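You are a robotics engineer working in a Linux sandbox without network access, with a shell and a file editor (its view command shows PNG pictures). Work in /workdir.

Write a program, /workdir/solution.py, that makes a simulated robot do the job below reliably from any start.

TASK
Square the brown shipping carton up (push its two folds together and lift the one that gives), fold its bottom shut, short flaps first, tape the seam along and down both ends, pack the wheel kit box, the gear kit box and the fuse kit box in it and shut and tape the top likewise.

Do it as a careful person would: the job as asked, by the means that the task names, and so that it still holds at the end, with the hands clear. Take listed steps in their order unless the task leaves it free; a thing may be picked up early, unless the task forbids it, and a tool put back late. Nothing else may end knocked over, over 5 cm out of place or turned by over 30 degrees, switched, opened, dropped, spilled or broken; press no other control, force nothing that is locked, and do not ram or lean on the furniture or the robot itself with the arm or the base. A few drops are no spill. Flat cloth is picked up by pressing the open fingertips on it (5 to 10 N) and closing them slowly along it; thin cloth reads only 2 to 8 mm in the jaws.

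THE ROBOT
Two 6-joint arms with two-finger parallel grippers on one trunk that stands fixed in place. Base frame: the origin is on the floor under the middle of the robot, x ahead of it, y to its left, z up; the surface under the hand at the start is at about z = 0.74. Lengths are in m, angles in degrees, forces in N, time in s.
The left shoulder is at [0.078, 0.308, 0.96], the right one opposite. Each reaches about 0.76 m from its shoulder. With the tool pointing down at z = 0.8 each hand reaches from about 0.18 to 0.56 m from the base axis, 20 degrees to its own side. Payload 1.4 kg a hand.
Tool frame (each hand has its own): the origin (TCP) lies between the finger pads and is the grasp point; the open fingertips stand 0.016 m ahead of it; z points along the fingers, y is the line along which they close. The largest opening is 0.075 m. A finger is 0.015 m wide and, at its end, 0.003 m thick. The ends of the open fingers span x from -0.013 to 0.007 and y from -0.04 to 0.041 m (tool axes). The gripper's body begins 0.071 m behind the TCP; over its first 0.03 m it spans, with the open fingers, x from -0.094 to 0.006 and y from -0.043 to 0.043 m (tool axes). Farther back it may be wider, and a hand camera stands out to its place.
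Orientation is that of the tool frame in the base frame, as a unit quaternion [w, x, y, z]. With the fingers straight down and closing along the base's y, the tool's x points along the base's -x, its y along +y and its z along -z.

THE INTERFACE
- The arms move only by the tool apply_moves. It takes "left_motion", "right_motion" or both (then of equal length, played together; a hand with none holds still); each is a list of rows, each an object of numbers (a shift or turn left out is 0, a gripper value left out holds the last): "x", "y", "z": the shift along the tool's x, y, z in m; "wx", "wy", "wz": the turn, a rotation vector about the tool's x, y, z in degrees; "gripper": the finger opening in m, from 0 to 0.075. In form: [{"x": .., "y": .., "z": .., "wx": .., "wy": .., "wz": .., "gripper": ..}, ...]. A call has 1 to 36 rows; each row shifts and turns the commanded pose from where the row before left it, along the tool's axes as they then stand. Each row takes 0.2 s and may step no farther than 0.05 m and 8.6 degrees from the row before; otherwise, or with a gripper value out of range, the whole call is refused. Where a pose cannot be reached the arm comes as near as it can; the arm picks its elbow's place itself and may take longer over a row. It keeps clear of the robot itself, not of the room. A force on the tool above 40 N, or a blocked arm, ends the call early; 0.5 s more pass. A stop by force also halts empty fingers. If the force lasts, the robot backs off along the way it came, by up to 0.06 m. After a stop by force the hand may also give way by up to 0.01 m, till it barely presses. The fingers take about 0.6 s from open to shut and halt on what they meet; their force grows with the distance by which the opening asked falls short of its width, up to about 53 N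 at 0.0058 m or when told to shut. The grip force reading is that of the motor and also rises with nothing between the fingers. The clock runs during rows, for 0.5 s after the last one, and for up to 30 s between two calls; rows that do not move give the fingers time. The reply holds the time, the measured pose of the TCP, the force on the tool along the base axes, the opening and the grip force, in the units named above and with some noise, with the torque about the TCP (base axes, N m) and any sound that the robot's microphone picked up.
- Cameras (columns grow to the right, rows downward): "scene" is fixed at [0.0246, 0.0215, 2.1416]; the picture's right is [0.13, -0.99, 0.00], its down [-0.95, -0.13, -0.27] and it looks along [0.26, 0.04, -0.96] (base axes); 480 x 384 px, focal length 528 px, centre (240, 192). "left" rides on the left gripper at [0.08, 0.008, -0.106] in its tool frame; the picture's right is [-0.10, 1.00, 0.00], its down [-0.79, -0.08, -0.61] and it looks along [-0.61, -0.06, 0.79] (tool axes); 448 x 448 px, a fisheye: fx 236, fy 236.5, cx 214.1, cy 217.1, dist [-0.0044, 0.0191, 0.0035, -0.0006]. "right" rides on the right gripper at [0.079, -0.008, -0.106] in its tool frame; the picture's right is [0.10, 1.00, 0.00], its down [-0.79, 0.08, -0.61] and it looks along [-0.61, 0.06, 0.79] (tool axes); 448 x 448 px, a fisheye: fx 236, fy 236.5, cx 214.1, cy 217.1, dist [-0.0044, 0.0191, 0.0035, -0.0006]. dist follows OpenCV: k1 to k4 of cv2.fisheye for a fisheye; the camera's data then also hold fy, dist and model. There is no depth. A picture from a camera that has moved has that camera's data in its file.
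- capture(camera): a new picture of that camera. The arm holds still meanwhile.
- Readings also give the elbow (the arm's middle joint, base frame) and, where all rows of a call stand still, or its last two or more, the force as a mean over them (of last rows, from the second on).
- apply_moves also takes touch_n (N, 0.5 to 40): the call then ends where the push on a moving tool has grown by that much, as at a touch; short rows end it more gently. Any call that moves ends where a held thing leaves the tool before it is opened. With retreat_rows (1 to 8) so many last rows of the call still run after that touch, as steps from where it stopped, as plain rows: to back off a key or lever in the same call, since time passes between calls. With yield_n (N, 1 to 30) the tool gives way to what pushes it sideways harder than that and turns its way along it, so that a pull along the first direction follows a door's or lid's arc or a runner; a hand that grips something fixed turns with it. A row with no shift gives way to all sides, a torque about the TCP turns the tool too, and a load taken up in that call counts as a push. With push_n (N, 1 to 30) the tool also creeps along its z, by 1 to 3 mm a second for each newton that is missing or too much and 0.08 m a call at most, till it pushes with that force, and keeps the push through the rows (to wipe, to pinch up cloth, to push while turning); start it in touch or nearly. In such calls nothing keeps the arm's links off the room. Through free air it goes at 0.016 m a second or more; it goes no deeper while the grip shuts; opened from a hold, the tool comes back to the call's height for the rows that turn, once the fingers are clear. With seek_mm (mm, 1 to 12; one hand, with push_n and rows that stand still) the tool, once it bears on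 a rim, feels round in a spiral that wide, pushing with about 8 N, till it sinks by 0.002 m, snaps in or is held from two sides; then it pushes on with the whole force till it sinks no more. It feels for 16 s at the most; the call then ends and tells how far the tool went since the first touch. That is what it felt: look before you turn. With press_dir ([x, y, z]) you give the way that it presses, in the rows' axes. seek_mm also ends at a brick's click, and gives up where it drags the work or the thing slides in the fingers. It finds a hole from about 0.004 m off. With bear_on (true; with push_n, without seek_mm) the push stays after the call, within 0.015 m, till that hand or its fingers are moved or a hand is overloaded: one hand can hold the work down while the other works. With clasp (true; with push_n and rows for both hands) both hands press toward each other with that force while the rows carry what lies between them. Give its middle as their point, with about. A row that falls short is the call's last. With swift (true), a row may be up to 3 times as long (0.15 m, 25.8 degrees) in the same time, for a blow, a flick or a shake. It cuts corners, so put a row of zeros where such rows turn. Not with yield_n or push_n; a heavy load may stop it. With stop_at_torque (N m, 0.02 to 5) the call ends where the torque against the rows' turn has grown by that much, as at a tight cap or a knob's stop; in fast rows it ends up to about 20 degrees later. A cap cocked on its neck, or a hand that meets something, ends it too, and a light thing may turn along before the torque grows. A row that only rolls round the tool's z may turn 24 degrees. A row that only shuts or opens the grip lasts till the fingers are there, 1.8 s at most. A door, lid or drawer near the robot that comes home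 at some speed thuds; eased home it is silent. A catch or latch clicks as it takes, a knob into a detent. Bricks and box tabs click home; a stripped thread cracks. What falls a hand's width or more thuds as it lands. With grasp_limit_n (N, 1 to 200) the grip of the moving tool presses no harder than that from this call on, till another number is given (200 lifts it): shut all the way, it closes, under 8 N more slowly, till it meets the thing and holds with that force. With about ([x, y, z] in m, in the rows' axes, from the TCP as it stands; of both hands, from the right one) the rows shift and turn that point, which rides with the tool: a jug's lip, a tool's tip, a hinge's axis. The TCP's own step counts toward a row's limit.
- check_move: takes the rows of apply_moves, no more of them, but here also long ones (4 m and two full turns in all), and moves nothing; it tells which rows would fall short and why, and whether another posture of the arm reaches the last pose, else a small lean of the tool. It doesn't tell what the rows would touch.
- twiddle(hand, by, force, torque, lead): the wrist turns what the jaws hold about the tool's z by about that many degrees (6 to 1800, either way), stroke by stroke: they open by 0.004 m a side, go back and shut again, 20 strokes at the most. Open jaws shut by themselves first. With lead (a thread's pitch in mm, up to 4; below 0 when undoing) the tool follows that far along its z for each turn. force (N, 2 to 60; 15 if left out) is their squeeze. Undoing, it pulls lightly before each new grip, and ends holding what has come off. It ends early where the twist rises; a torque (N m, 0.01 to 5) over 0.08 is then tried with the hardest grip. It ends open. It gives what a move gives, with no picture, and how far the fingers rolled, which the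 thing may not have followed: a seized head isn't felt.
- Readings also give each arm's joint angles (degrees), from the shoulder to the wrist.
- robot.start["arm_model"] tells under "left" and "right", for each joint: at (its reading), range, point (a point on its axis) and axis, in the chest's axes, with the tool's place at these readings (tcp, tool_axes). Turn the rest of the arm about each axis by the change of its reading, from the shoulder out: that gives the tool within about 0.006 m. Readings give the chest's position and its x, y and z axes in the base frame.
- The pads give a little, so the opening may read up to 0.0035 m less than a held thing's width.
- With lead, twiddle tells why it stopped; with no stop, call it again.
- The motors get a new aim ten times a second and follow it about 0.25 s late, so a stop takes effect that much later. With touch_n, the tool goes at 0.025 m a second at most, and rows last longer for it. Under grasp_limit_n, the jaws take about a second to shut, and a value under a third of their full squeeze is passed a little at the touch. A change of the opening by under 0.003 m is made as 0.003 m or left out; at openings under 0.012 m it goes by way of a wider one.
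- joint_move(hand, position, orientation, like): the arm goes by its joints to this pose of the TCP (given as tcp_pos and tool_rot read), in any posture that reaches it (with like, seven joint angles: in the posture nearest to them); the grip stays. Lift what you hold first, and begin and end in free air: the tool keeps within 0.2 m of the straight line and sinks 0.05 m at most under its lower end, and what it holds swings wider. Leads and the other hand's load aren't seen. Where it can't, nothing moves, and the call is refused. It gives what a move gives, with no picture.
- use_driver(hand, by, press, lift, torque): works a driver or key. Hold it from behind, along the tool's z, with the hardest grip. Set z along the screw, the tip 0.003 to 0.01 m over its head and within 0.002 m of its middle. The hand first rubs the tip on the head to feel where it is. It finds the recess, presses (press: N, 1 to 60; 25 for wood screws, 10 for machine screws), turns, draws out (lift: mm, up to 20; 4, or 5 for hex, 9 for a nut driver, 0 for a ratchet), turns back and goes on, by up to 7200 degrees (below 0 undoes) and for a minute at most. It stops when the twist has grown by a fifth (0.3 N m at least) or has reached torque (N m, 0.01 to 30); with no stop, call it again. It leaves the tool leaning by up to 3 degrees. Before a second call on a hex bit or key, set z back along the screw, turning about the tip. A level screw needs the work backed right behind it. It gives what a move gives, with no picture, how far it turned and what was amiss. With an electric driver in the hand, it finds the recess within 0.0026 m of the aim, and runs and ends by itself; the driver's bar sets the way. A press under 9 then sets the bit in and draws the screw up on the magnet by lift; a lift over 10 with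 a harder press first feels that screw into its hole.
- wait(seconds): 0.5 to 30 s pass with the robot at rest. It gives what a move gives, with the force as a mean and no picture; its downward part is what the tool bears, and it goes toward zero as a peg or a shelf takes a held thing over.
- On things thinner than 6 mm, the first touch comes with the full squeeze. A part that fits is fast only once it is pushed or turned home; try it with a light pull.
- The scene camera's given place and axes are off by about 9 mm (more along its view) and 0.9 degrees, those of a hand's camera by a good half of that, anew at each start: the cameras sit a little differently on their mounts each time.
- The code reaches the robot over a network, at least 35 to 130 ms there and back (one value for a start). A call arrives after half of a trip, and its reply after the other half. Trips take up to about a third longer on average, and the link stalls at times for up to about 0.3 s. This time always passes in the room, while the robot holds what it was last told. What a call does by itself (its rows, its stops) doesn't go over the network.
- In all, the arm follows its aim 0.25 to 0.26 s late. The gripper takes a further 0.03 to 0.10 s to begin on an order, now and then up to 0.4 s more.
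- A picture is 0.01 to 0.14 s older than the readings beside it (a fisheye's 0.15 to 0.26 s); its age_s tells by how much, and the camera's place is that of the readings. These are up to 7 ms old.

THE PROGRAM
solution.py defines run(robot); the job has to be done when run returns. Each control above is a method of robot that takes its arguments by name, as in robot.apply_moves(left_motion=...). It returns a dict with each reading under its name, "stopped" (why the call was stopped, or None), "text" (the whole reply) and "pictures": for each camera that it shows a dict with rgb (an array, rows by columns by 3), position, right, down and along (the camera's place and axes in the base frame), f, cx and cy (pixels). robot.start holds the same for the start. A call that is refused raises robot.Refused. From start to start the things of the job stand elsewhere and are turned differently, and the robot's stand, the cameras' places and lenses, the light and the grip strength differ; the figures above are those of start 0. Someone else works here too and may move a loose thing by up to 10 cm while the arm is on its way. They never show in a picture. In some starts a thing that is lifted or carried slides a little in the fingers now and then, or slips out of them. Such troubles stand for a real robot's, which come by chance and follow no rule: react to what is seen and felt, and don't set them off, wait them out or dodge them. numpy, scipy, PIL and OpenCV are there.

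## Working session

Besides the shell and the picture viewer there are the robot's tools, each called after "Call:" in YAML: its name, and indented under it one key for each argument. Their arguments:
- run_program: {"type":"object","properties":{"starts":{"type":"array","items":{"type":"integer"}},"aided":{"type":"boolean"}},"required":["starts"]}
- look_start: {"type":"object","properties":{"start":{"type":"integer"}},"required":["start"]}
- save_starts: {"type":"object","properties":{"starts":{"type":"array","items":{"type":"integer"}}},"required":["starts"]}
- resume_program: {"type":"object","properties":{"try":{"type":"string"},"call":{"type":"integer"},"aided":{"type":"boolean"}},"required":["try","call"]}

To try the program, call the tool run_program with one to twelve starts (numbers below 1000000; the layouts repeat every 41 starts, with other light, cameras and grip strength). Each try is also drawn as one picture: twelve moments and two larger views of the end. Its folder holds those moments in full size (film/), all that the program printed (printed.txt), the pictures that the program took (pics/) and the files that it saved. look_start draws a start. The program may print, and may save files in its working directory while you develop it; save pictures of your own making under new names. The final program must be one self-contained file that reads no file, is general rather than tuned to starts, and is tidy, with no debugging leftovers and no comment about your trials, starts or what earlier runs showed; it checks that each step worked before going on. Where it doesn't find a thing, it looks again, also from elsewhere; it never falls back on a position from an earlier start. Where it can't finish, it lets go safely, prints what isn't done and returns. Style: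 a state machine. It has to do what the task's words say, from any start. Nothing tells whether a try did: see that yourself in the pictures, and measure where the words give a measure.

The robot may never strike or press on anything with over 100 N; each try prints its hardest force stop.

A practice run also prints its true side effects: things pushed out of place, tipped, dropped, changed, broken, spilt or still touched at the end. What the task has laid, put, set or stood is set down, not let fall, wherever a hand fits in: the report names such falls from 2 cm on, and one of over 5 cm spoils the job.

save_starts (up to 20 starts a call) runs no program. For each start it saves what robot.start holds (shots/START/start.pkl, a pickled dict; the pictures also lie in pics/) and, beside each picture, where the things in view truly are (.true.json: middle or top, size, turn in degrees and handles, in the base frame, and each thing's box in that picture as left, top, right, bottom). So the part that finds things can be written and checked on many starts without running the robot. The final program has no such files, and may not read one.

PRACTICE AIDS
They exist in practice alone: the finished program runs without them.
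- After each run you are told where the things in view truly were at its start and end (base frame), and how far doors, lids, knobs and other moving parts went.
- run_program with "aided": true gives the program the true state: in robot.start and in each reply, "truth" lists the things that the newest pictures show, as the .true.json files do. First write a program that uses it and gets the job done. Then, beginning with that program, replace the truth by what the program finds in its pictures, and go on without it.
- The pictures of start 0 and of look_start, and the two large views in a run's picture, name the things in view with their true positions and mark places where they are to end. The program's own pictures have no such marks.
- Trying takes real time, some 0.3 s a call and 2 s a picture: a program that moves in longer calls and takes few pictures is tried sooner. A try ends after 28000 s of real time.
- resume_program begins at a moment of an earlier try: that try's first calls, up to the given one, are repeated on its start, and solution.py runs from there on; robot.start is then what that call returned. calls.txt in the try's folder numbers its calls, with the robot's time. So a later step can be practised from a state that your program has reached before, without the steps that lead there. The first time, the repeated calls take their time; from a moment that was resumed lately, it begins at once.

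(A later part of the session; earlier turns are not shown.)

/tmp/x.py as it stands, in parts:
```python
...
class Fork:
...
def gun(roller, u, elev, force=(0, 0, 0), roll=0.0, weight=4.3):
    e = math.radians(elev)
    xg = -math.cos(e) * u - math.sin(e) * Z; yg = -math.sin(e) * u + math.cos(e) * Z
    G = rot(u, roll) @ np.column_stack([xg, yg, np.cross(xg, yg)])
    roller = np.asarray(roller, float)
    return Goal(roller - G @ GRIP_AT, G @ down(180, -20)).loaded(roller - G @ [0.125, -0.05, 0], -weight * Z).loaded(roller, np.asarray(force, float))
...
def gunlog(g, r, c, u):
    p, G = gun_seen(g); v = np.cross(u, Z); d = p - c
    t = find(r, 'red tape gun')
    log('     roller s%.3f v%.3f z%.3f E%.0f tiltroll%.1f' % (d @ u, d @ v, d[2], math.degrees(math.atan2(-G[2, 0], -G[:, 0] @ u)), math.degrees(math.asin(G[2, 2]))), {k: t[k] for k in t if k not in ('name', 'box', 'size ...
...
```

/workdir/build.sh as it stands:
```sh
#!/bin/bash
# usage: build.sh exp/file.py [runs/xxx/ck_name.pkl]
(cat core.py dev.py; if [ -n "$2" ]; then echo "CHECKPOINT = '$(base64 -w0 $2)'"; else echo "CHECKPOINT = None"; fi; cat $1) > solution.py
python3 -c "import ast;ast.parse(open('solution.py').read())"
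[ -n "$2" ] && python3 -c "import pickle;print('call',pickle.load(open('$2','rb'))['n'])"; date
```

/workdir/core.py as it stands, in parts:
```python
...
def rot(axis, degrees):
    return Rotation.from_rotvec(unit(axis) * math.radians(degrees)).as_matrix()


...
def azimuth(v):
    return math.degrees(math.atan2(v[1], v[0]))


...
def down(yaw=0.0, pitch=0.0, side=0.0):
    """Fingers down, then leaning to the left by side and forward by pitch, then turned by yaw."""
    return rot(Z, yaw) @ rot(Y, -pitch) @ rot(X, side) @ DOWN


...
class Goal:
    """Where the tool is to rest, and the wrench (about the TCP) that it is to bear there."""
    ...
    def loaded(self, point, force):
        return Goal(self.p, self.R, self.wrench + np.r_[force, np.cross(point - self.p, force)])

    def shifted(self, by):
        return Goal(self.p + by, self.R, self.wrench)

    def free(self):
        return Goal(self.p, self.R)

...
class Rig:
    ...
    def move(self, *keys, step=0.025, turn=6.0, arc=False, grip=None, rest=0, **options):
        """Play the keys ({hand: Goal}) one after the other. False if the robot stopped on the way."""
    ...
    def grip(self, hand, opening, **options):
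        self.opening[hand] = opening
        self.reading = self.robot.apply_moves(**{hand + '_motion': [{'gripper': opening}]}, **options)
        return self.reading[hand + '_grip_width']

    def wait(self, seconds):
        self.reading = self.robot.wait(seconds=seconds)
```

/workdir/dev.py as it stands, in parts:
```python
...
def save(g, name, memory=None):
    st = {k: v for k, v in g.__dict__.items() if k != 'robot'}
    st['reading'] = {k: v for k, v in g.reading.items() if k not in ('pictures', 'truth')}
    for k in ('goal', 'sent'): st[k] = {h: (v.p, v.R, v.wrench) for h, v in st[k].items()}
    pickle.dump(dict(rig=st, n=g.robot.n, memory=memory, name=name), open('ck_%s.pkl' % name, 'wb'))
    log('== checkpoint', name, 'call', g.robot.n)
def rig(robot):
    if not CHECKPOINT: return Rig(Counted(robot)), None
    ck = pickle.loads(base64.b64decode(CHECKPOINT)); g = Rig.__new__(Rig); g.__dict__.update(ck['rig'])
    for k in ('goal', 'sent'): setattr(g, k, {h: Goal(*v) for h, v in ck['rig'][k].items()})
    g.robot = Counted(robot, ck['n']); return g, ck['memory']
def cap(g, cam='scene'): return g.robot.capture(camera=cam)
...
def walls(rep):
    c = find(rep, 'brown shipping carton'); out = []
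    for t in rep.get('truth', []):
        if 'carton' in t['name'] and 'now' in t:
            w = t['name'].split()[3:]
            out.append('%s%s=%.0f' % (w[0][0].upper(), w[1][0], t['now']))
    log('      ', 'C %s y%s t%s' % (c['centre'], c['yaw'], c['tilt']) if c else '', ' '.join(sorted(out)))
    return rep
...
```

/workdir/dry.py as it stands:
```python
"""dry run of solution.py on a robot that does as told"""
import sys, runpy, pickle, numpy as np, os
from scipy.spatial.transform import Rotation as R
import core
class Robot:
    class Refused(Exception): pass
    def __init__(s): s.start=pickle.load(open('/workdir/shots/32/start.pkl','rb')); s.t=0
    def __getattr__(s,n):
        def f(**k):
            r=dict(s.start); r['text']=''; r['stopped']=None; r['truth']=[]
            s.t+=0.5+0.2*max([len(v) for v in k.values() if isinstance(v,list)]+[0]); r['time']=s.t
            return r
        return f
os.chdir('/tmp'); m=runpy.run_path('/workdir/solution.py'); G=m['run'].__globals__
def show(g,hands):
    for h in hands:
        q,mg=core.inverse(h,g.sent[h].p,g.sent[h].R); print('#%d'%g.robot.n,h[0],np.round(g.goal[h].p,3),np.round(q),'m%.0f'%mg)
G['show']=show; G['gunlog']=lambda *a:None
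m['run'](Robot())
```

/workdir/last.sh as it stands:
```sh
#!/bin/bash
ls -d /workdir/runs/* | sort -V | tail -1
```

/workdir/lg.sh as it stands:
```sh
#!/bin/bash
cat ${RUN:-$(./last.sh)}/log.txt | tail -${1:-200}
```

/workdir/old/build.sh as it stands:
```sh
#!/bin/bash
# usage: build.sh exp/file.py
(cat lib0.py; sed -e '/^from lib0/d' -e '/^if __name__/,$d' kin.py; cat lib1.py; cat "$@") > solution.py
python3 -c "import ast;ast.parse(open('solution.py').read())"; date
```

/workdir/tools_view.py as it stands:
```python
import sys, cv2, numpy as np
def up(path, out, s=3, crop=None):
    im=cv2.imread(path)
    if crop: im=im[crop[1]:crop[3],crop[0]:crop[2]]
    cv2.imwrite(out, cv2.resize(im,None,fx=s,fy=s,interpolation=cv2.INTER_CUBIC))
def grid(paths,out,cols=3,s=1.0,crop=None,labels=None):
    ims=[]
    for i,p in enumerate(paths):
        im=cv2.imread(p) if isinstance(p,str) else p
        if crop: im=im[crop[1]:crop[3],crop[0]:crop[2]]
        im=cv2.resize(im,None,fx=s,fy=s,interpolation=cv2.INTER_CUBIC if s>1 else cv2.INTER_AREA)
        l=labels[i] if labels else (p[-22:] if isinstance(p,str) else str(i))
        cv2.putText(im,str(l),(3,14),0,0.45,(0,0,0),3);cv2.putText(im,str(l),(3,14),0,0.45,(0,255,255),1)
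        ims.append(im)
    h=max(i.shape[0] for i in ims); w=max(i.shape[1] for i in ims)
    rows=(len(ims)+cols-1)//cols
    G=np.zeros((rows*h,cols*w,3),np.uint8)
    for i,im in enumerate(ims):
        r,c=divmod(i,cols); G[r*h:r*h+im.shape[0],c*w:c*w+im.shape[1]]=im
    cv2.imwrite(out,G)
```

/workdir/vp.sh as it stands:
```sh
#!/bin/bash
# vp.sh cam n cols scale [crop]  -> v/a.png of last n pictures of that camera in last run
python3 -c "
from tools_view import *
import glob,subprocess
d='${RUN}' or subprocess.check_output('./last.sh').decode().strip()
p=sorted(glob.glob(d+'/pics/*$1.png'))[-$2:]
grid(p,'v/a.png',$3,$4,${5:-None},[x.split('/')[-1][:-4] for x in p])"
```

Call:
resume_program:
  try: "038_start32"
  call: 168
  aided: true

```text
start 32: the program ran to its end; ended at 334 s after 28 calls; force stops 0; side effects: order gun is still touched; picture: runs/040_start32/film.png
truly, at the start (base frame, m): brown shipping carton middle [0.425, -0.16, 0.742], turned -90.0 degrees; wheel kit box middle [0.425, 0.185, 0.765], turned -90.0 degrees; brown shipping carton inside top [0.38, -0.16, 0.818], turned -90.0 degrees; gear kit box middle [0.517, 0.185, 0.768], turned -90.0 degrees; fuse kit box middle [0.337, 0.185, 0.762], turned -90.0 degrees; oak board middle [0.35, 0.44, 0.865], turned -90.0 degrees; battery lead middle [0.444, 0.623, 0.854], turned -90.0 degrees; brown shipping carton back wall middle [0.425, -0.31, 0.751], turned to 178.0 degrees (shut 90.0, open 0.0); battery lead middle [0.48, 0.623, 0.854], turned -90.0 degrees; brown shipping carton back bottom flap middle [0.336, -0.31, 0.751], turned to 0.0 degrees (shut 90.0, open 0.0); sanding block middle [0.51, 0.4, 0.865], turned -90.0 degrees; brown shipping carton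 back top flap middle [0.514, -0.31, 0.751], turned to 0.0 degrees (shut 90.0, open 0.0); brown shipping carton front bottom flap middle [0.336, -0.16, 0.742], turned to 0.0 degrees (shut 90.0, open 0.0); brown shipping carton left wall middle [0.425, -0.125, 0.748], turned to 2.0 degrees (shut 90.0, open 0.0); brown shipping carton left bottom flap middle [0.34, -0.125, 0.748], turned to 0.0 degrees (shut 90.0, open 0.0); brown shipping carton front top flap middle [0.514, -0.16, 0.742], turned to 0.0 degrees (shut 90.0, open 0.0)
truly, at the end (base frame, m): brown shipping carton middle [0.371, -0.162, 0.866], turned -42.0 degrees; wheel kit box middle [0.425, 0.185, 0.765], turned -90.0 degrees; brown shipping carton inside top [0.422, -0.105, 0.911], turned -42.0 degrees; gear kit box middle [0.52, 0.192, 0.768], turned -91.0 degrees; fuse kit box middle [0.337, 0.185, 0.762], turned -90.0 degrees; brown shipping carton left bottom flap middle [0.369, -0.059, 0.909], turned to 96.8 degrees (shut 90.0, open 0.0); brown shipping carton left wall middle [0.342, -0.032, 0.866], turned to 87.4 degrees (shut 90.0, open 0.0); red tape gun middle [0.397, -0.378, 1.145], turned -42.0 degrees; brown shipping carton front bottom flap middle [0.396, -0.134, 0.917], turned to 90.4 degrees (shut 90.0, open 0.0); brown shipping carton back bottom flap middle [0.453, -0.081, 0.917], turned to 90.4 degrees (shut 90.0, open 0.0); brown shipping carton left top flap middle [0.342, -0.032, 0.782], turned to 1.0 degrees (shut 90.0, open 0.0); brown shipping carton back wall middle [0.479, -0.053, 0.866], turned to 92.6 degrees (shut 90.0, open 0.0); brown shipping carton right bottom flap middle [0.48, -0.156, 0.91], turned to 95.3 degrees (shut 90.0, open 0.0); brown shipping carton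 front top flap middle [0.371, -0.162, 0.778], turned to 0.8 degrees (shut 90.0, open 0.0); brown shipping carton back top flap middle [0.479, -0.053, 0.778], turned to -0.2 degrees (shut 90.0, open 0.0); brown shipping carton right wall middle [0.508, -0.182, 0.866], turned to 87.4 degrees (shut 90.0, open 0.0)
truly, parts that move: brown shipping carton back wall turns from 90 (shut) to 0 (open) degrees: 178 at the start, 92.6 to 178 on the way, 92.6 at the end; brown shipping carton back bottom flap turns from 90 (shut) to 0 (open) degrees: 0 at the start, 0 to 90.5 on the way, 90.4 at the end; brown shipping carton back top flap turns from 90 (shut) to 0 (open) degrees: 0 at the start, -0.2 to 0 on the way, -0.2 at the end; brown shipping carton front bottom flap turns from 90 (shut) to 0 (open) degrees: 0 at the start, 0 to 90.5 on the way, 90.4 at the end; brown shipping carton left wall turns from 90 (shut) to 0 (open) degrees: 2 at the start, 2 to 87.4 on the way, 87.4 at the end; brown shipping carton left bottom flap turns from 90 (shut) to 0 (open) degrees: 0 at the start, 0 to 96.8 on the way, 96.8 at the end; brown shipping carton front top flap turns from 90 (shut) to 0 (open) degrees: 0 at the start, 0 to 0.8 on the way, 0.8 at the end; brown shipping carton right bottom flap turns from 90 (shut) to 0 (open) degrees: 95.3 at the start, 95.3 to 95.3 on the way, 95.3 at the end
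```

```bash
cd /workdir && ./lg.sh | sed "s/'foot_top_z.*//; s/Bw=93//; s/Lw=87//; s/Rw=87//; s/ Bb=.*//; s/{'centre.*//" | grep -v '^ *C '; ./vp.sh scene 12 4 1.9 "(200,160,380,310)"; cp v/a.png v/b.png; ./vp.sh left 1 1 1.5
```

```text
#169 t303 r p[0.2141 0.0958 1.0556] e[-1 0 1] er[-0.0 0.3 0.6] F[1 -8 -6] g21.8 q[91 6 119 -14 150 -43] 
     roller s0.139 v0.001 z0.065 E30 tiltroll0.2 
#171 t304 r p[0.2139 0.0961 1.0391] e[-1 0 4] er[-0.2 -0.3 0.3] F[0 -0 -0] g21.8 q[91 8 121 -19 150 -44] 
     roller s0.138 v0.001 z0.050 E30 tiltroll-0.0 
#173 t306 r p[0.2134 0.0962 1.0200] e[-1 0 5] er[-0.2 -0.2 0.4] F[0 -0 -1] g21.8 q[91 10 124 -24 151 -44] 
     roller s0.139 v0.001 z0.031 E30 tiltroll-0.0 
#175 t308 r p[0.2136 0.0962 0.9939] e[-1 0 4] er[-0.0 -0.3 0.2] F[-1 1 -1] g21.8 q[91 13 127 -30 151 -44] 
     roller s0.139 v0.001 z0.004 E30 tiltroll-0.2 
#177 t310 r p[0.2249 0.0872 0.9945] e[-1 2 4] er[1.2 -0.1 -0.5] F[-4 8 -5] g21.8 q[89 12 129 -33 150 -45] 
     roller s0.126 v0.002 z0.003 E31 tiltroll-1.0 
#179 t312 r p[0.2263 0.0868 1.0202] e[1 1 0] er[0.5 -0.2 -0.1] F[-1 1 -9] g21.8 q[89 8 126 -26 149 -45] 
     roller s0.124 v0.002 z0.030 E30 tiltroll-0.5 
#181 t314 r p[0.2253 0.0869 0.9908] e[-0 2 6] er[0.7 -0.1 -0.1] F[-4 2 1] g21.8 q[89 12 130 -33 149 -45] 
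     roller s0.125 v0.002 z-0.000 E30 tiltroll-0.6 
#183 t317 r p[0.2522 0.0625 1.0237] e[0 3 5] er[0.9 -0.3 0.3] F[-2 3 -6] g21.8 q[82 -2 131 -19 138 -31] 
     roller s0.126 v0.005 z-0.001 E45 tiltroll-0.9 
   >> ['heard: snap']
#185 t319 r p[0.2715 0.0437 1.0421] e[-2 4 6] er[1.0 -0.5 0.5] F[-4 2 -8] g21.8 q[75 -9 130 -11 129 -23] 
     roller s0.128 v0.006 z0.001 E55 tiltroll-1.1 
#187 t321 r p[0.2937 0.0238 1.0613] e[-2 6 14] er[2.4 -1.0 0.8] F[-5 3 -6] g21.8 q[67 -16 130 -7 117 -17] 
     roller s0.132 v0.012 z0.008 E66 tiltroll-2.4 
#189 t324 r p[0.2425 0.0687 1.0411] e[-2 2 0] er[-0.0 0.4 0.6] F[0 -6 -6] g21.8 q[82 -5 125 -7 134 -20] 
     roller s0.166 v-0.000 z-0.000 E55 tiltroll0.3 
#191 t326 r p[0.2438 0.0692 1.1672] e[-1 2 6] er[1.5 -0.2 0.2] F[1 -5 -8] g21.8 q[82 -6 98 20 135 -20] 
#192 t330 r p[0.3739 -0.3576 1.1768] e[1 -3 -4] er[-0.4 0.8 -2.0] F[-1 4 -10] g21.8 q[-34 -20 99 51 28 -68] 
#193 t332 l p[0.4250 -0.0088 0.9886] e[2 -2 0] er[-0.5 -0.2 0.1] F[-0 0 -3] g0.0 q[27 21 91 27 53 12] 
#194 t333 l p[0.3312 -0.0210 0.9349] e[-3 -2 -1] er[-0.6 1.2 -1.3] F[5 -5 0] g0.0 q[50 12 105 28 92 5] 
     roller s-0.203 v-0.218 z0.131 E60 tiltroll0.5 
     roller s-0.203 v-0.218 z0.131 E60 tiltroll0.5 
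```

View /workdir/v/b.png

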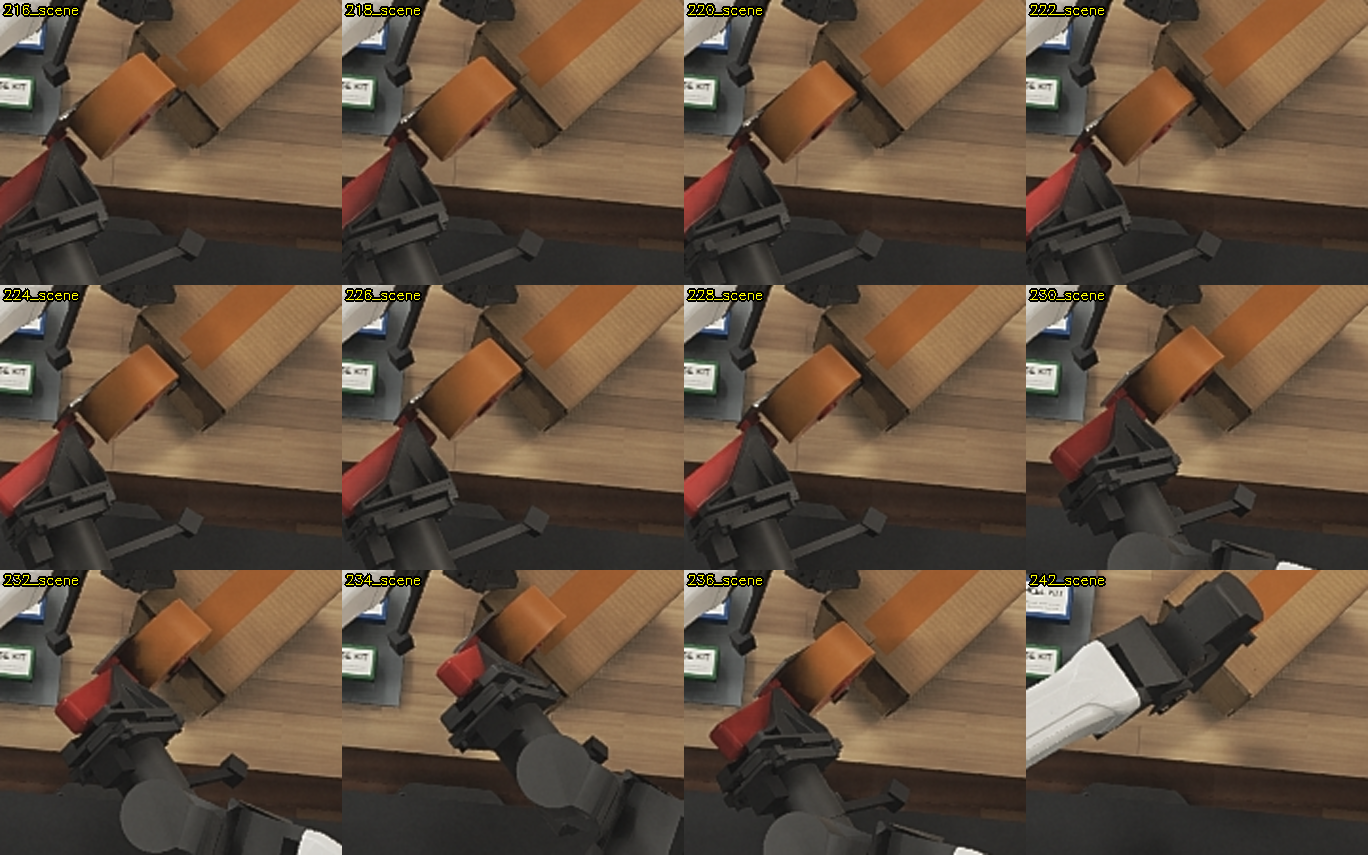

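View /workdir/v/a.png

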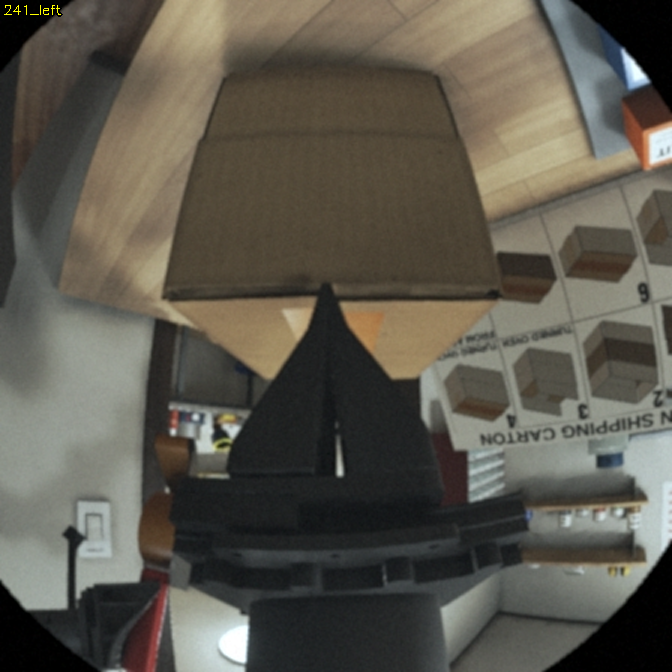

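```bash
cd /workdir
cat >> exp/common.py <<'E'
def put_gun(g, c, yaw):
    Rg = rot(Z, yaw); hp = np.array(c) + Rg @ np.array([-0.05, -0.017, 0]); R = Rg @ down(180, -20)
    held = lambda dz: Goal(hp + dz * Z, R).loaded(hp + Rg @ [0.065, 0.016, 0], -4.3 * Z)
    g.move(dict(right=held(0.15)), arc=True, step=0.04, turn=7)
    g.move(dict(right=held(0.01)), dict(right=Goal(hp, R)), step=0.02)
    g.grip('right', 0.06)
    g.move(dict(right=Goal(hp + 0.15 * Z, R)))
def inspect(g, c, u):
    g.move(dict(left=g.goal['left'].free().shifted(0.06 * Z), right=Goal([0.4, -0.42, 1.0], down(40, 25))), arc=True, grip=dict(left=0.075, right=0.075))
    g.move(dict(left=Goal(c + 0.12 * u + 0.09 * Z, down(azimuth(-u), 30)), right=Goal(c - 0.15 * u - 0.03 * np.cross(u, Z) + 0.09 * Z, down(azimuth(u) - 30, 30))), arc=True, rest=2)
    cap(g, 'left'); cap(g, 'right'); walls(cap(g))
E
cat > exp/e34.py <<'E'
def run(robot):
    g, (c, u) = rig(robot)
    def P(s, z): return c + s * u + z * Z
    top = 0.053 + 0.012; end = 0.111 + 0.012
    def look(): gunlog(g, {}, c, u)
    def G(s, z, E, F=(0, 0, 0)): return dict(right=gun(P(s, z), u, E, F))
    def go(*k, step=0.005): g.move(*k, step=step, turn=4); look()
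    go(G(-end, 0.005, 100, -6 * u))
    go(G(-end, 0.025, 100, -6 * u))
    go(G(-end, 0.05, 100, -6 * u))
    go(G(-end, 0.06, 100, -3 * u))
    go(G(-end, 0.068, 95, -1 * u))
    go(G(-0.108, 0.068, 95))
    go(G(-0.102, top, 95, 6 * Z))
    go(G(-0.09, top, 90, 8 * Z))
    go(G(-0.04, top, 75, 8 * Z))
    L = Fork(c, u, 0.055)
    g.move(dict(left=L(0.042, 0.03, w=0.07)))
    g.move(dict(left=L(-0.03, 0.04, w=0.0, roll=35)), grip=dict(left=0))
    g.move(dict(left=L(0.012, 0.02, w=0.0, roll=35)), dict(left=L(0.012, 0.003, 0, 16, w=0.0, roll=35)), step=0.012)
    go(G(0.04, top, 60, 8 * Z), G(0.10, top, 35, 8 * Z), step=0.008)
    g.wait(0.5); save(g, 'nearend', (c, u))
    go(G(0.115, top, 30, 7 * Z))
    go(G(0.125, top, 30, 3 * Z))
    go(G(0.132, 0.06, 30))
    go(G(0.13, 0.035, 30))
    go(G(end, 0.035, 30, 6 * u))
    go(G(end, 0.015, 30, 6 * u))
    go(G(end, -0.01, 30, 6 * u))
    go(G(end, -0.01, 57, 4 * u))
    go(G(end + 0.04, 0.0, 55))
    g.move(G(end + 0.04, 0.12, 55), step=0.02)
    g.move(dict(right=gun([0.42, -0.4, 1.0], u, 60)), step=0.03)
    put_gun(g, [0.43, -0.52, 0.769], 19)
    inspect(g, c, u)
    g.wait(0.5); save(g, 'taped', (c, u))
E
cat exp/common.py exp/e34.py > /tmp/x.py; ./build.sh /tmp/x.py runs/037_start32/ck_gun.pkl; python3 dry.py 2>&1 | tail -12
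cat > ends.sh <<'E'
python3 -c "
from tools_view import *
import glob,subprocess
d=subprocess.check_output('./last.sh').decode().strip()
p=[sorted(glob.glob(d+'/pics/*%s.png'%c))[-1] for c in ('left','right','scene')]
grid(p,'v/a.png',3,1)"
E
chmod +x ends.sh
```

```text
call 149
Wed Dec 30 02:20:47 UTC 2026
  File "/workdir/solution.py", line 387, in run
    inspect(g, c, u)
    ~~~~~~~^^^^^^^^^
  File "/workdir/solution.py", line 351, in inspect
    g.move(dict(left=Goal(c + 0.12 * u + 0.09 * Z, down(azimuth(-u), 30)), right=Goal(c - 0.15 * u - 0.03 * np.cross(u, Z) + 0.09 * Z, down(azimuth(u) - 30, 30))), arc=True, rest=2)
    ~~~~~~^^^^^^^^^^^^^^^^^^^^^^^^^^^^^^^^^^^^^^^^^^^^^^^^^^^^^^^^^^^^^^^^^^^^^^^^^^^^^^^^^^^^^^^^^^^^^^^^^^^^^^^^^^^^^^^^^^^^^^^^^^^^^^^^^^^^^^^^^^^^^^^^^^^^^^^^^^^^^^^^^^^^^^^^^^^
  File "/workdir/solution.py", line 198, in move
    plans = {hand: self.commands(hand, [row[hand] for row in path]) for hand in path[0]}
                   ~~~~~~~~~~~~~^^^^^^^^^^^^^^^^^^^^^^^^^^^^^^^^^^^
  File "/workdir/solution.py", line 186, in commands
    raise Trouble('the %s hand cannot reach %s' % (hand, np.round(goal.p, 3)))
<run_path>.Trouble: the right hand cannot reach [ 0.497 -0.287  0.975]
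```

```bash
cd /workdir && sed -i 's/right=Goal(c - 0.15 \* u - 0.03 \* np.cross(u, Z) + 0.09 \* Z, down(azimuth(u) - 30, 30))/right=Goal(c - 0.15 * u - 0.03 * np.cross(u, Z) + 0.07 * Z, down(azimuth(u) - 55, 35))/' exp/common.py; cat exp/common.py exp/e34.py > /tmp/x.py; ./build.sh /tmp/x.py runs/037_start32/ck_gun.pkl; python3 dry.py 2>&1 | tail -4
```

```text
call 149
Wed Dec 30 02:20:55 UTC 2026
#180 l [ 0.423 -0.007  0.989] [28. 20. 89. 29. 52. 12.] m50
#180 r [ 0.4  -0.42  1.  ] [-23.  12.  84.  71.  67. -62.] m17
#181 l [ 0.334 -0.019  0.956] [50. 14. 96. 41. 94.  4.] m47
#181 r [ 0.508 -0.228  0.936] [  2.  37.  66.  68.  55. -78.] m20
```

Call:
resume_program:
  try: "037_start32"
  call: 149
  aided: false

```text
start 32: the program ran to its end; ended at 351 s after 36 calls; force stops 0; side effects: none; picture: runs/041_start32/film.png
truly, at the start (base frame, m): brown shipping carton middle [0.425, -0.16, 0.742], turned -90.0 degrees; wheel kit box middle [0.425, 0.185, 0.765], turned -90.0 degrees; brown shipping carton inside top [0.38, -0.16, 0.818], turned -90.0 degrees; gear kit box middle [0.517, 0.185, 0.768], turned -90.0 degrees; fuse kit box middle [0.337, 0.185, 0.762], turned -90.0 degrees; oak board middle [0.35, 0.44, 0.865], turned -90.0 degrees; battery lead middle [0.444, 0.623, 0.854], turned -90.0 degrees; brown shipping carton back wall middle [0.425, -0.31, 0.751], turned to 178.0 degrees (shut 90.0, open 0.0); battery lead middle [0.48, 0.623, 0.854], turned -90.0 degrees; brown shipping carton back bottom flap middle [0.336, -0.31, 0.751], turned to 0.0 degrees (shut 90.0, open 0.0); sanding block middle [0.51, 0.4, 0.865], turned -90.0 degrees; brown shipping carton back top flap middle [0.514, -0.31, 0.751],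 turned to 0.0 degrees (shut 90.0, open 0.0); brown shipping carton front bottom flap middle [0.336, -0.16, 0.742], turned to 0.0 degrees (shut 90.0, open 0.0); brown shipping carton left wall middle [0.425, -0.125, 0.748], turned to 2.0 degrees (shut 90.0, open 0.0); brown shipping carton left bottom flap middle [0.34, -0.125, 0.748], turned to 0.0 degrees (shut 90.0, open 0.0); brown shipping carton front top flap middle [0.514, -0.16, 0.742], turned to 0.0 degrees (shut 90.0, open 0.0)
truly, at the end (base frame, m): brown shipping carton middle [0.283, -0.086, 0.866], turned -52.0 degrees; wheel kit box middle [0.425, 0.185, 0.765], turned -90.0 degrees; brown shipping carton inside top [0.343, -0.038, 0.911], turned -52.0 degrees; gear kit box middle [0.52, 0.192, 0.768], turned -91.0 degrees; fuse kit box middle [0.337, 0.185, 0.762], turned -90.0 degrees; brown shipping carton back bottom flap middle [0.378, -0.02, 0.917], turned to 90.4 degrees (shut 90.0, open 0.0); brown shipping carton front bottom flap middle [0.313, -0.062, 0.917], turned to 90.4 degrees (shut 90.0, open 0.0); brown shipping carton left bottom flap middle [0.299, 0.016, 0.909], turned to 96.8 degrees (shut 90.0, open 0.0); brown shipping carton right bottom flap middle [0.392, -0.098, 0.91], turned to 95.3 degrees (shut 90.0, open 0.0); brown shipping carton back wall middle [0.408, 0.004, 0.866], turned to 92.6 degrees (shut 90.0, open 0.0); brown shipping carton left wall middle [0.277, 0.047, 0.866], turned to 87.4 degrees (shut 90.0, open 0.0); brown shipping carton right wall middle [0.415, -0.129, 0.866], turned to 87.4 degrees (shut 90.0, open 0.0); brown shipping carton left top flap middle [0.277, 0.047, 0.782], turned to 1.0 degrees (shut 90.0, open 0.0); brown shipping carton back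 top flap middle [0.407, 0.004, 0.778], turned to 1.0 degrees (shut 90.0, open 0.0); brown shipping carton front top flap middle [0.283, -0.086, 0.778], turned to 0.3 degrees (shut 90.0, open 0.0); brown shipping carton right top flap middle [0.414, -0.129, 0.782], turned to -0.0 degrees (shut 90.0, open 0.0)
truly, parts that move: brown shipping carton back wall turns from 90 (shut) to 0 (open) degrees: 178 at the start, 92.6 to 178 on the way, 92.6 at the end; brown shipping carton back bottom flap turns from 90 (shut) to 0 (open) degrees: 0 at the start, 0 to 90.5 on the way, 90.4 at the end; brown shipping carton back top flap turns from 90 (shut) to 0 (open) degrees: 0 at the start, 0 to 1 on the way, 1 at the end; brown shipping carton front bottom flap turns from 90 (shut) to 0 (open) degrees: 0 at the start, 0 to 90.5 on the way, 90.4 at the end; brown shipping carton left wall turns from 90 (shut) to 0 (open) degrees: 2 at the start, 2 to 87.4 on the way, 87.4 at the end; brown shipping carton left bottom flap turns from 90 (shut) to 0 (open) degrees: 0 at the start, 0 to 96.8 on the way, 96.8 at the end; brown shipping carton front top flap turns from 90 (shut) to 0 (open) degrees: 0 at the start, 0 to 0.3 on the way, 0.3 at the end; brown shipping carton right bottom flap turns from 90 (shut) to 0 (open) degrees: 95.3 at the start, 95.3 to 95.3 on the way, 95.3 at the end
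```

```bash
cd /workdir && ./lg.sh | cut -c1-100 | sed 's/ g21.*//' | head -70; ./ends.sh
```

```text
   >> ['heard: rip']
#150 t268 r p[0.5543 -0.2342 1.0485] e[-2 -1 -4] er[0.8 1.3 0.0] F[10 -8 -2]
     roller s-0.117 v-0.003 z0.003 E101 tiltroll0.3  []
   >> ['heard: rip']
#151 t269 r p[0.5562 -0.2306 1.0692] e[-0 3 -3] er[0.6 0.8 0.2] F[2 -5 -10]
     roller s-0.117 v0.001 z0.023 E101 tiltroll0.2  []
   >> ['heard: rip']
#152 t271 r p[0.5563 -0.2303 1.0940] e[-0 3 -3] er[0.5 0.7 0.1] F[1 -4 -9]
     roller s-0.118 v0.002 z0.048 E101 tiltroll0.1  []
#153 t272 r p[0.5532 -0.2302 1.1090] e[-3 3 2] er[1.4 1.7 0.0] F[-6 0 -8]
     roller s-0.111 v-0.000 z0.064 E102 tiltroll0.1  []
#154 t274 r p[0.5404 -0.2174 1.1179] e[-5 5 -2] er[1.4 2.3 0.6] F[9 -3 0]
     roller s-0.108 v-0.002 z0.068 E98 tiltroll0.6  []
#155 t275 r p[0.5343 -0.2123 1.1204] e[0 -0 0] er[-0.3 0.4 0.0] F[8 -2 1]
     roller s-0.108 v-0.002 z0.068 E95 tiltroll0.5  []
   >> ['heard: rip']
#156 t276 r p[0.5373 -0.2215 1.0889] e[7 -14 -28] er[-3.8 1.9 -2.2] F[-0 -3 -2]
     roller s-0.121 v-0.016 z0.036 E94 tiltroll4.0  []
#157 t278 r p[0.5209 -0.2087 1.0793] e[11 -21 -42] er[-5.8 2.5 -3.2] F[9 -3 -1]
     roller s-0.119 v-0.025 z0.023 E88 tiltroll5.9  []
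#158 t283 r p[0.4620 -0.1593 1.0882] e[25 -41 -35] er[-11.2 -1.2 -6.4] F[12 -5 -0] g22.1 q[18 -11 11
     roller s-0.113 v-0.039 z0.036 E67 tiltroll6.7  []
   >> ['heard: snap']
#159 t285 l p[0.3753 -0.0584 0.9554] e[1 -1 -2] er[0.3 -0.4 0.6] F[0 1 -3] g70.0 q[50 18 96 24 95 5]
#160 t287 l p[0.4569 0.0276 0.9651] e[4 4 -0] er[1.5 -1.1 1.8] F[-7 2 -2] g0.0 q[22 25 89 28 52 6] 
#161 t290 l p[0.4128 -0.0029 0.9241] e[-11 4 -4] er[-0.1 2.5 -1.3] F[-3 5 24] g0.0 q[27 24 101 17 51
   >> ['heard: rip']
#162 t298 r p[0.2523 0.0553 1.0575] e[2 -6 -10] er[-1.8 0.2 -1.5] F[1 -6 1] g22.1 q[84 -2 125 -11 14
     roller s0.092 v-0.010 z0.058 E34 tiltroll1.5  []
== checkpoint nearend call 163
   >> ['heard: rip']
#164 t301 r p[0.2330 0.0743 1.0467] e[2 -5 -8] er[-0.7 0.3 -1.2] F[1 -7 0]
     roller s0.109 v-0.007 z0.057 E30 tiltroll0.7  []
#165 t302 r p[0.2241 0.0850 1.0511] e[0 -2 -4] er[-0.2 0.2 -0.2] F[2 -7 -4]
     roller s0.124 v-0.002 z0.061 E30 tiltroll0.3  []
#166 t303 r p[0.2190 0.0904 1.0513] e[0 -1 1] er[-0.2 0.0 0.5] F[2 -8 -4]
     roller s0.131 v0.000 z0.062 E30 tiltroll0.2  []
   >> ['heard: rip']
#167 t305 r p[0.2222 0.0895 1.0434] e[2 -1 18] er[-1.1 -2.4 -0.3] F[-1 -0 3]
     roller s0.123 v0.002 z0.060 E28 tiltroll-0.9  []
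   >> ['heard: snap']
#168 t306 r p[0.2422 0.0598 1.0254] e[17 -26 0] er[-8.7 -4.1 -5.3] F[0 6 -5]
     roller s0.077 v-0.028 z0.060 E21 tiltroll3.0  []
#169 t308 r p[0.2440 0.0559 1.0143] e[19 -29 9] er[-11.2 -5.9 -6.2] F[-2 1 4]
     roller s0.068 v-0.033 z0.059 E18 tiltroll3.3  []
#170 t310 r p[0.2458 0.0499 0.9984] e[20 -35 18] er[-15.1 -8.4 -7.2] F[-1 1 7]
     roller s0.057 v-0.041 z0.057 E13 tiltroll3.9  []
   >> ['heard: rip, rip']
#171 t314 r p[0.3045 0.0030 1.0807] e[27 -32 47] er[-7.4 -11.4 -6.8] F[-0 -0 2]
     roller s0.043 v-0.008 z0.059 E44 tiltroll-3.3  []
   >> ['heard: rip, rip']
#172 t317 r p[0.2606 0.0548 1.0897] e[16 -12 49] er[-1.3 -8.7 -3.8] F[1 -6 5]
     roller s0.121 v0.011 z0.061 E48 tiltroll-5.3  []
#173 t319 r p[0.2461 0.0656 1.1677] e[2 -2 7] er[2.2 -0.5 -1.0] F[0 -7 -8]
   >> ['heard: snap']
#174 t322 r p[0.3751 -0.3602 1.1771] e[3 -6 -4] er[-0.2 0.8 -2.0] F[0 3 -9]
#175 t328 r p[0.3793 -0.4174 1.0698] e[-2 5 2] er[-3.5 -2.5 4.2] F[-2 3 -5]
#176 t333 r p[0.3867 -0.5492 0.9178] e[-2 3 -1] er[-0.7 -0.1 1.7] F[-1 3 -3]
#177 t336 r p[0.3899 -0.5584 0.7691] e[2 -6 0] er[-1.0 -0.6 -0.6] F[1 -2 5]
#179 t340 r p[0.3895 -0.5563 0.9150] e[1 -4 -4] er[-0.7 -0.3 -0.8] F[-0 1 -2] g59.7 q[-50 22 99 51 7
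#180 t346 l p[0.4219 -0.0083 0.9846] e[-1 -2 -4] er[0.3 1.1 0.1] F[-0 -1 -4] g74.9 q[27 22 90 28 53 
#180 t346 r p[0.3990 -0.4186 0.9957] e[-1 1 -4] er[1.1 0.8 -1.3] F[-0 -1 -4] g74.9 q[-24 14 85 70 67
#181 t350 l p[0.3333 -0.0191 0.9532] e[-1 0 -3] er[0.6 0.1 -0.2] F[4 -4 1] g74.9 q[50 15 95 40 93 5]
#181 t350 r p[0.5099 -0.2251 0.9373] e[2 3 1] er[0.1 -1.0 0.3] F[-9 0 -3] g74.9 q[2 36 68 67 56 -77]
        
== checkpoint taped call 185
```

View /workdir/v/a.png

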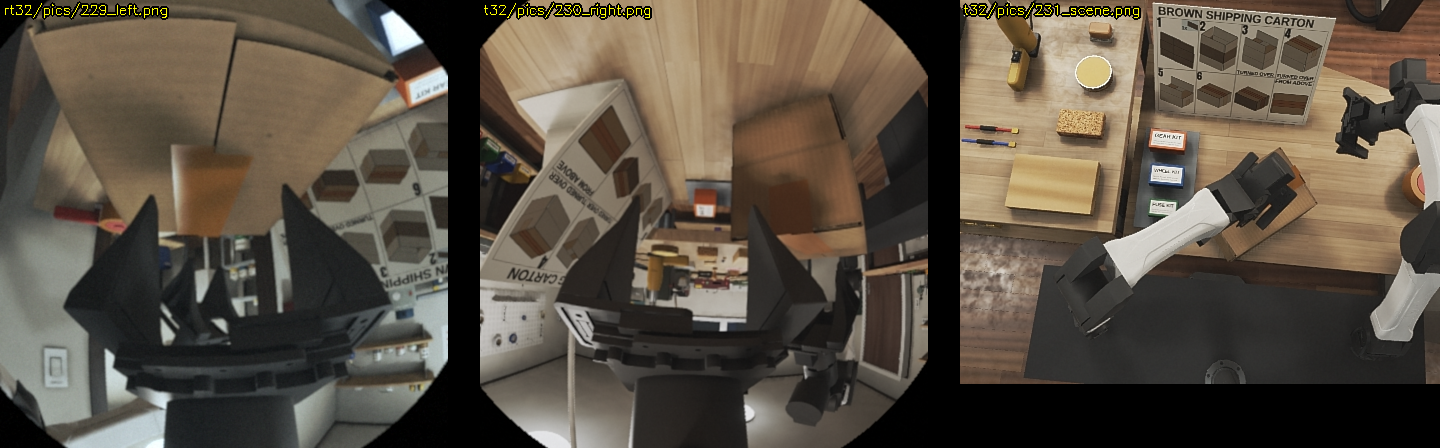

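```bash
cd /workdir && python3 - <<'E'
s=open('exp/e34.py').read()
a=s.index("    go(G(-end, 0.005, 100"); b=s.index("    go(G(-0.04, top, 75")
s=s[:a]+"""    go(G(-end, 0.005, 100, -6 * u))
    go(G(-end, 0.05, 100, -6 * u))
    go(G(-end, 0.062, 100, -3 * u), G(-0.11, 0.07, 98), G(-0.094, 0.07, 95))
    go(G(-0.092, top, 95, 6 * Z - 1 * u))
    go(G(-0.08, top, 90, 8 * Z - 1 * u))
"""+s[b:]
open('exp/e34.py','w').write(s)
E
cat exp/common.py exp/e34.py > /tmp/x.py; ./build.sh /tmp/x.py runs/037_start32/ck_gun.pkl
cat > gl.sh <<'E'
./lg.sh | grep -E '>>|roller|==' | sed 's/ \[\]//; s/   >> \[.heard: //; s/.\]//' | awk '/roller/{print $0, h; h=""; next} /==/{print; next} {h=h" "$0}END{print h}'
E
chmod +x gl.sh
```

```text
call 149
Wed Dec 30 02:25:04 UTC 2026
```

Call:
resume_program:
  try: "037_start32"
  call: 149
  aided: false

```text
start 32: the program ran to its end; ended at 349 s after 33 calls; force stops 0; side effects: none; picture: runs/042_start32/film.png
truly, at the start (base frame, m): brown shipping carton middle [0.425, -0.16, 0.742], turned -90.0 degrees; wheel kit box middle [0.425, 0.185, 0.765], turned -90.0 degrees; brown shipping carton inside top [0.38, -0.16, 0.818], turned -90.0 degrees; gear kit box middle [0.517, 0.185, 0.768], turned -90.0 degrees; fuse kit box middle [0.337, 0.185, 0.762], turned -90.0 degrees; oak board middle [0.35, 0.44, 0.865], turned -90.0 degrees; battery lead middle [0.444, 0.623, 0.854], turned -90.0 degrees; brown shipping carton back wall middle [0.425, -0.31, 0.751], turned to 178.0 degrees (shut 90.0, open 0.0); battery lead middle [0.48, 0.623, 0.854], turned -90.0 degrees; brown shipping carton back bottom flap middle [0.336, -0.31, 0.751], turned to 0.0 degrees (shut 90.0, open 0.0); sanding block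 middle [0.51, 0.4, 0.865], turned -90.0 degrees; brown shipping carton back top flap middle [0.514, -0.31, 0.751], turned to 0.0 degrees (shut 90.0, open 0.0); brown shipping carton front bottom flap middle [0.336, -0.16, 0.742], turned to 0.0 degrees (shut 90.0, open 0.0); brown shipping carton left wall middle [0.425, -0.125, 0.748], turned to 2.0 degrees (shut 90.0, open 0.0); brown shipping carton left bottom flap middle [0.34, -0.125, 0.748], turned to 0.0 degrees (shut 90.0, open 0.0); brown shipping carton front top flap middle [0.514, -0.16, 0.742], turned to 0.0 degrees (shut 90.0, open 0.0)
truly, at the end (base frame, m): brown shipping carton middle [0.458, -0.158, 0.866], turned -15.0 degrees; wheel kit box middle [0.425, 0.185, 0.765], turned -90.0 degrees; brown shipping carton inside top [0.478, -0.084, 0.911], turned -15.0 degrees; gear kit box middle [0.52, 0.192, 0.768], turned -91.0 degrees; fuse kit box middle [0.337, 0.185, 0.762], turned -90.0 degrees; brown shipping carton left bottom flap middle [0.41, -0.066, 0.909], turned to 96.8 degrees (shut 90.0, open 0.0); brown shipping carton left wall middle [0.374, -0.055, 0.866], turned to 87.4 degrees (shut 90.0, open 0.0); brown shipping carton front bottom flap middle [0.468, -0.121, 0.917], turned to 90.4 degrees (shut 90.0, open 0.0); brown shipping carton right bottom flap middle [0.553, -0.103, 0.91], turned to 95.3 degrees (shut 90.0, open 0.0); brown shipping carton right wall middle [0.589, -0.114, 0.866], turned to 87.4 degrees (shut 90.0, open 0.0); brown shipping carton back bottom flap middle [0.495, -0.048, 0.917], turned to 90.4 degrees (shut 90.0, open 0.0); brown shipping carton left top flap middle [0.374, -0.055, 0.782], turned to 1.0 degrees (shut 90.0, open 0.0); brown shipping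 carton front top flap middle [0.458, -0.158, 0.778], turned to -0.3 degrees (shut 90.0, open 0.0); brown shipping carton back wall middle [0.505, -0.011, 0.866], turned to 92.6 degrees (shut 90.0, open 0.0); brown shipping carton right top flap middle [0.589, -0.114, 0.782], turned to 0.7 degrees (shut 90.0, open 0.0); brown shipping carton back top flap middle [0.505, -0.012, 0.778], turned to 1.5 degrees (shut 90.0, open 0.0)
truly, parts that move: brown shipping carton back wall turns from 90 (shut) to 0 (open) degrees: 178 at the start, 92.6 to 178 on the way, 92.6 at the end; brown shipping carton back bottom flap turns from 90 (shut) to 0 (open) degrees: 0 at the start, 0 to 90.5 on the way, 90.4 at the end; brown shipping carton back top flap turns from 90 (shut) to 0 (open) degrees: 0 at the start, 0 to 1.5 on the way, 1.5 at the end; brown shipping carton front bottom flap turns from 90 (shut) to 0 (open) degrees: 0 at the start, 0 to 90.5 on the way, 90.4 at the end; brown shipping carton left wall turns from 90 (shut) to 0 (open) degrees: 2 at the start, 2 to 87.4 on the way, 87.4 at the end; brown shipping carton left bottom flap turns from 90 (shut) to 0 (open) degrees: 0 at the start, 0 to 96.8 on the way, 96.8 at the end; brown shipping carton front top flap turns from 90 (shut) to 0 (open) degrees: 0 at the start, -0.3 to 0 on the way, -0.3 at the end; brown shipping carton right bottom flap turns from 90 (shut) to 0 (open) degrees: 95.3 at the start, 95.3 to 95.3 on the way, 95.3 at the end
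```

```bash
cd /workdir && ./gl.sh; ./ends.sh
```

```text
     roller s-0.117 v-0.003 z0.003 E101 tiltroll0.3   rip
     roller s-0.118 v0.001 z0.048 E101 tiltroll0.0   rip
     roller s-0.095 v-0.002 z0.069 E95 tiltroll0.4  
     roller s-0.092 v0.000 z0.064 E96 tiltroll0.4   rip
     roller s-0.081 v0.001 z0.064 E90 tiltroll-0.3   rip
     roller s-0.054 v0.002 z0.065 E73 tiltroll-0.3   rip
     roller s0.091 v-0.008 z0.060 E34 tiltroll1.3   rip, rip, rip, rip, rip
== checkpoint nearend call 160
     roller s0.108 v-0.009 z0.060 E29 tiltroll1.0   rip
     roller s0.126 v-0.002 z0.058 E31 tiltroll0.5  
     roller s0.132 v0.001 z0.060 E30 tiltroll0.2  
     roller s0.133 v0.003 z0.039 E31 tiltroll-0.6  
     roller s0.115 v-0.005 z0.035 E29 tiltroll1.1   rip
     roller s0.116 v-0.001 z0.021 E29 tiltroll-0.1   rip
     roller s0.116 v-0.001 z-0.004 E29 tiltroll-0.1   rip
     roller s0.121 v0.005 z-0.004 E57 tiltroll-1.1   snap
     roller s0.163 v-0.001 z-0.002 E55 tiltroll0.2  
== checkpoint taped call 182
```

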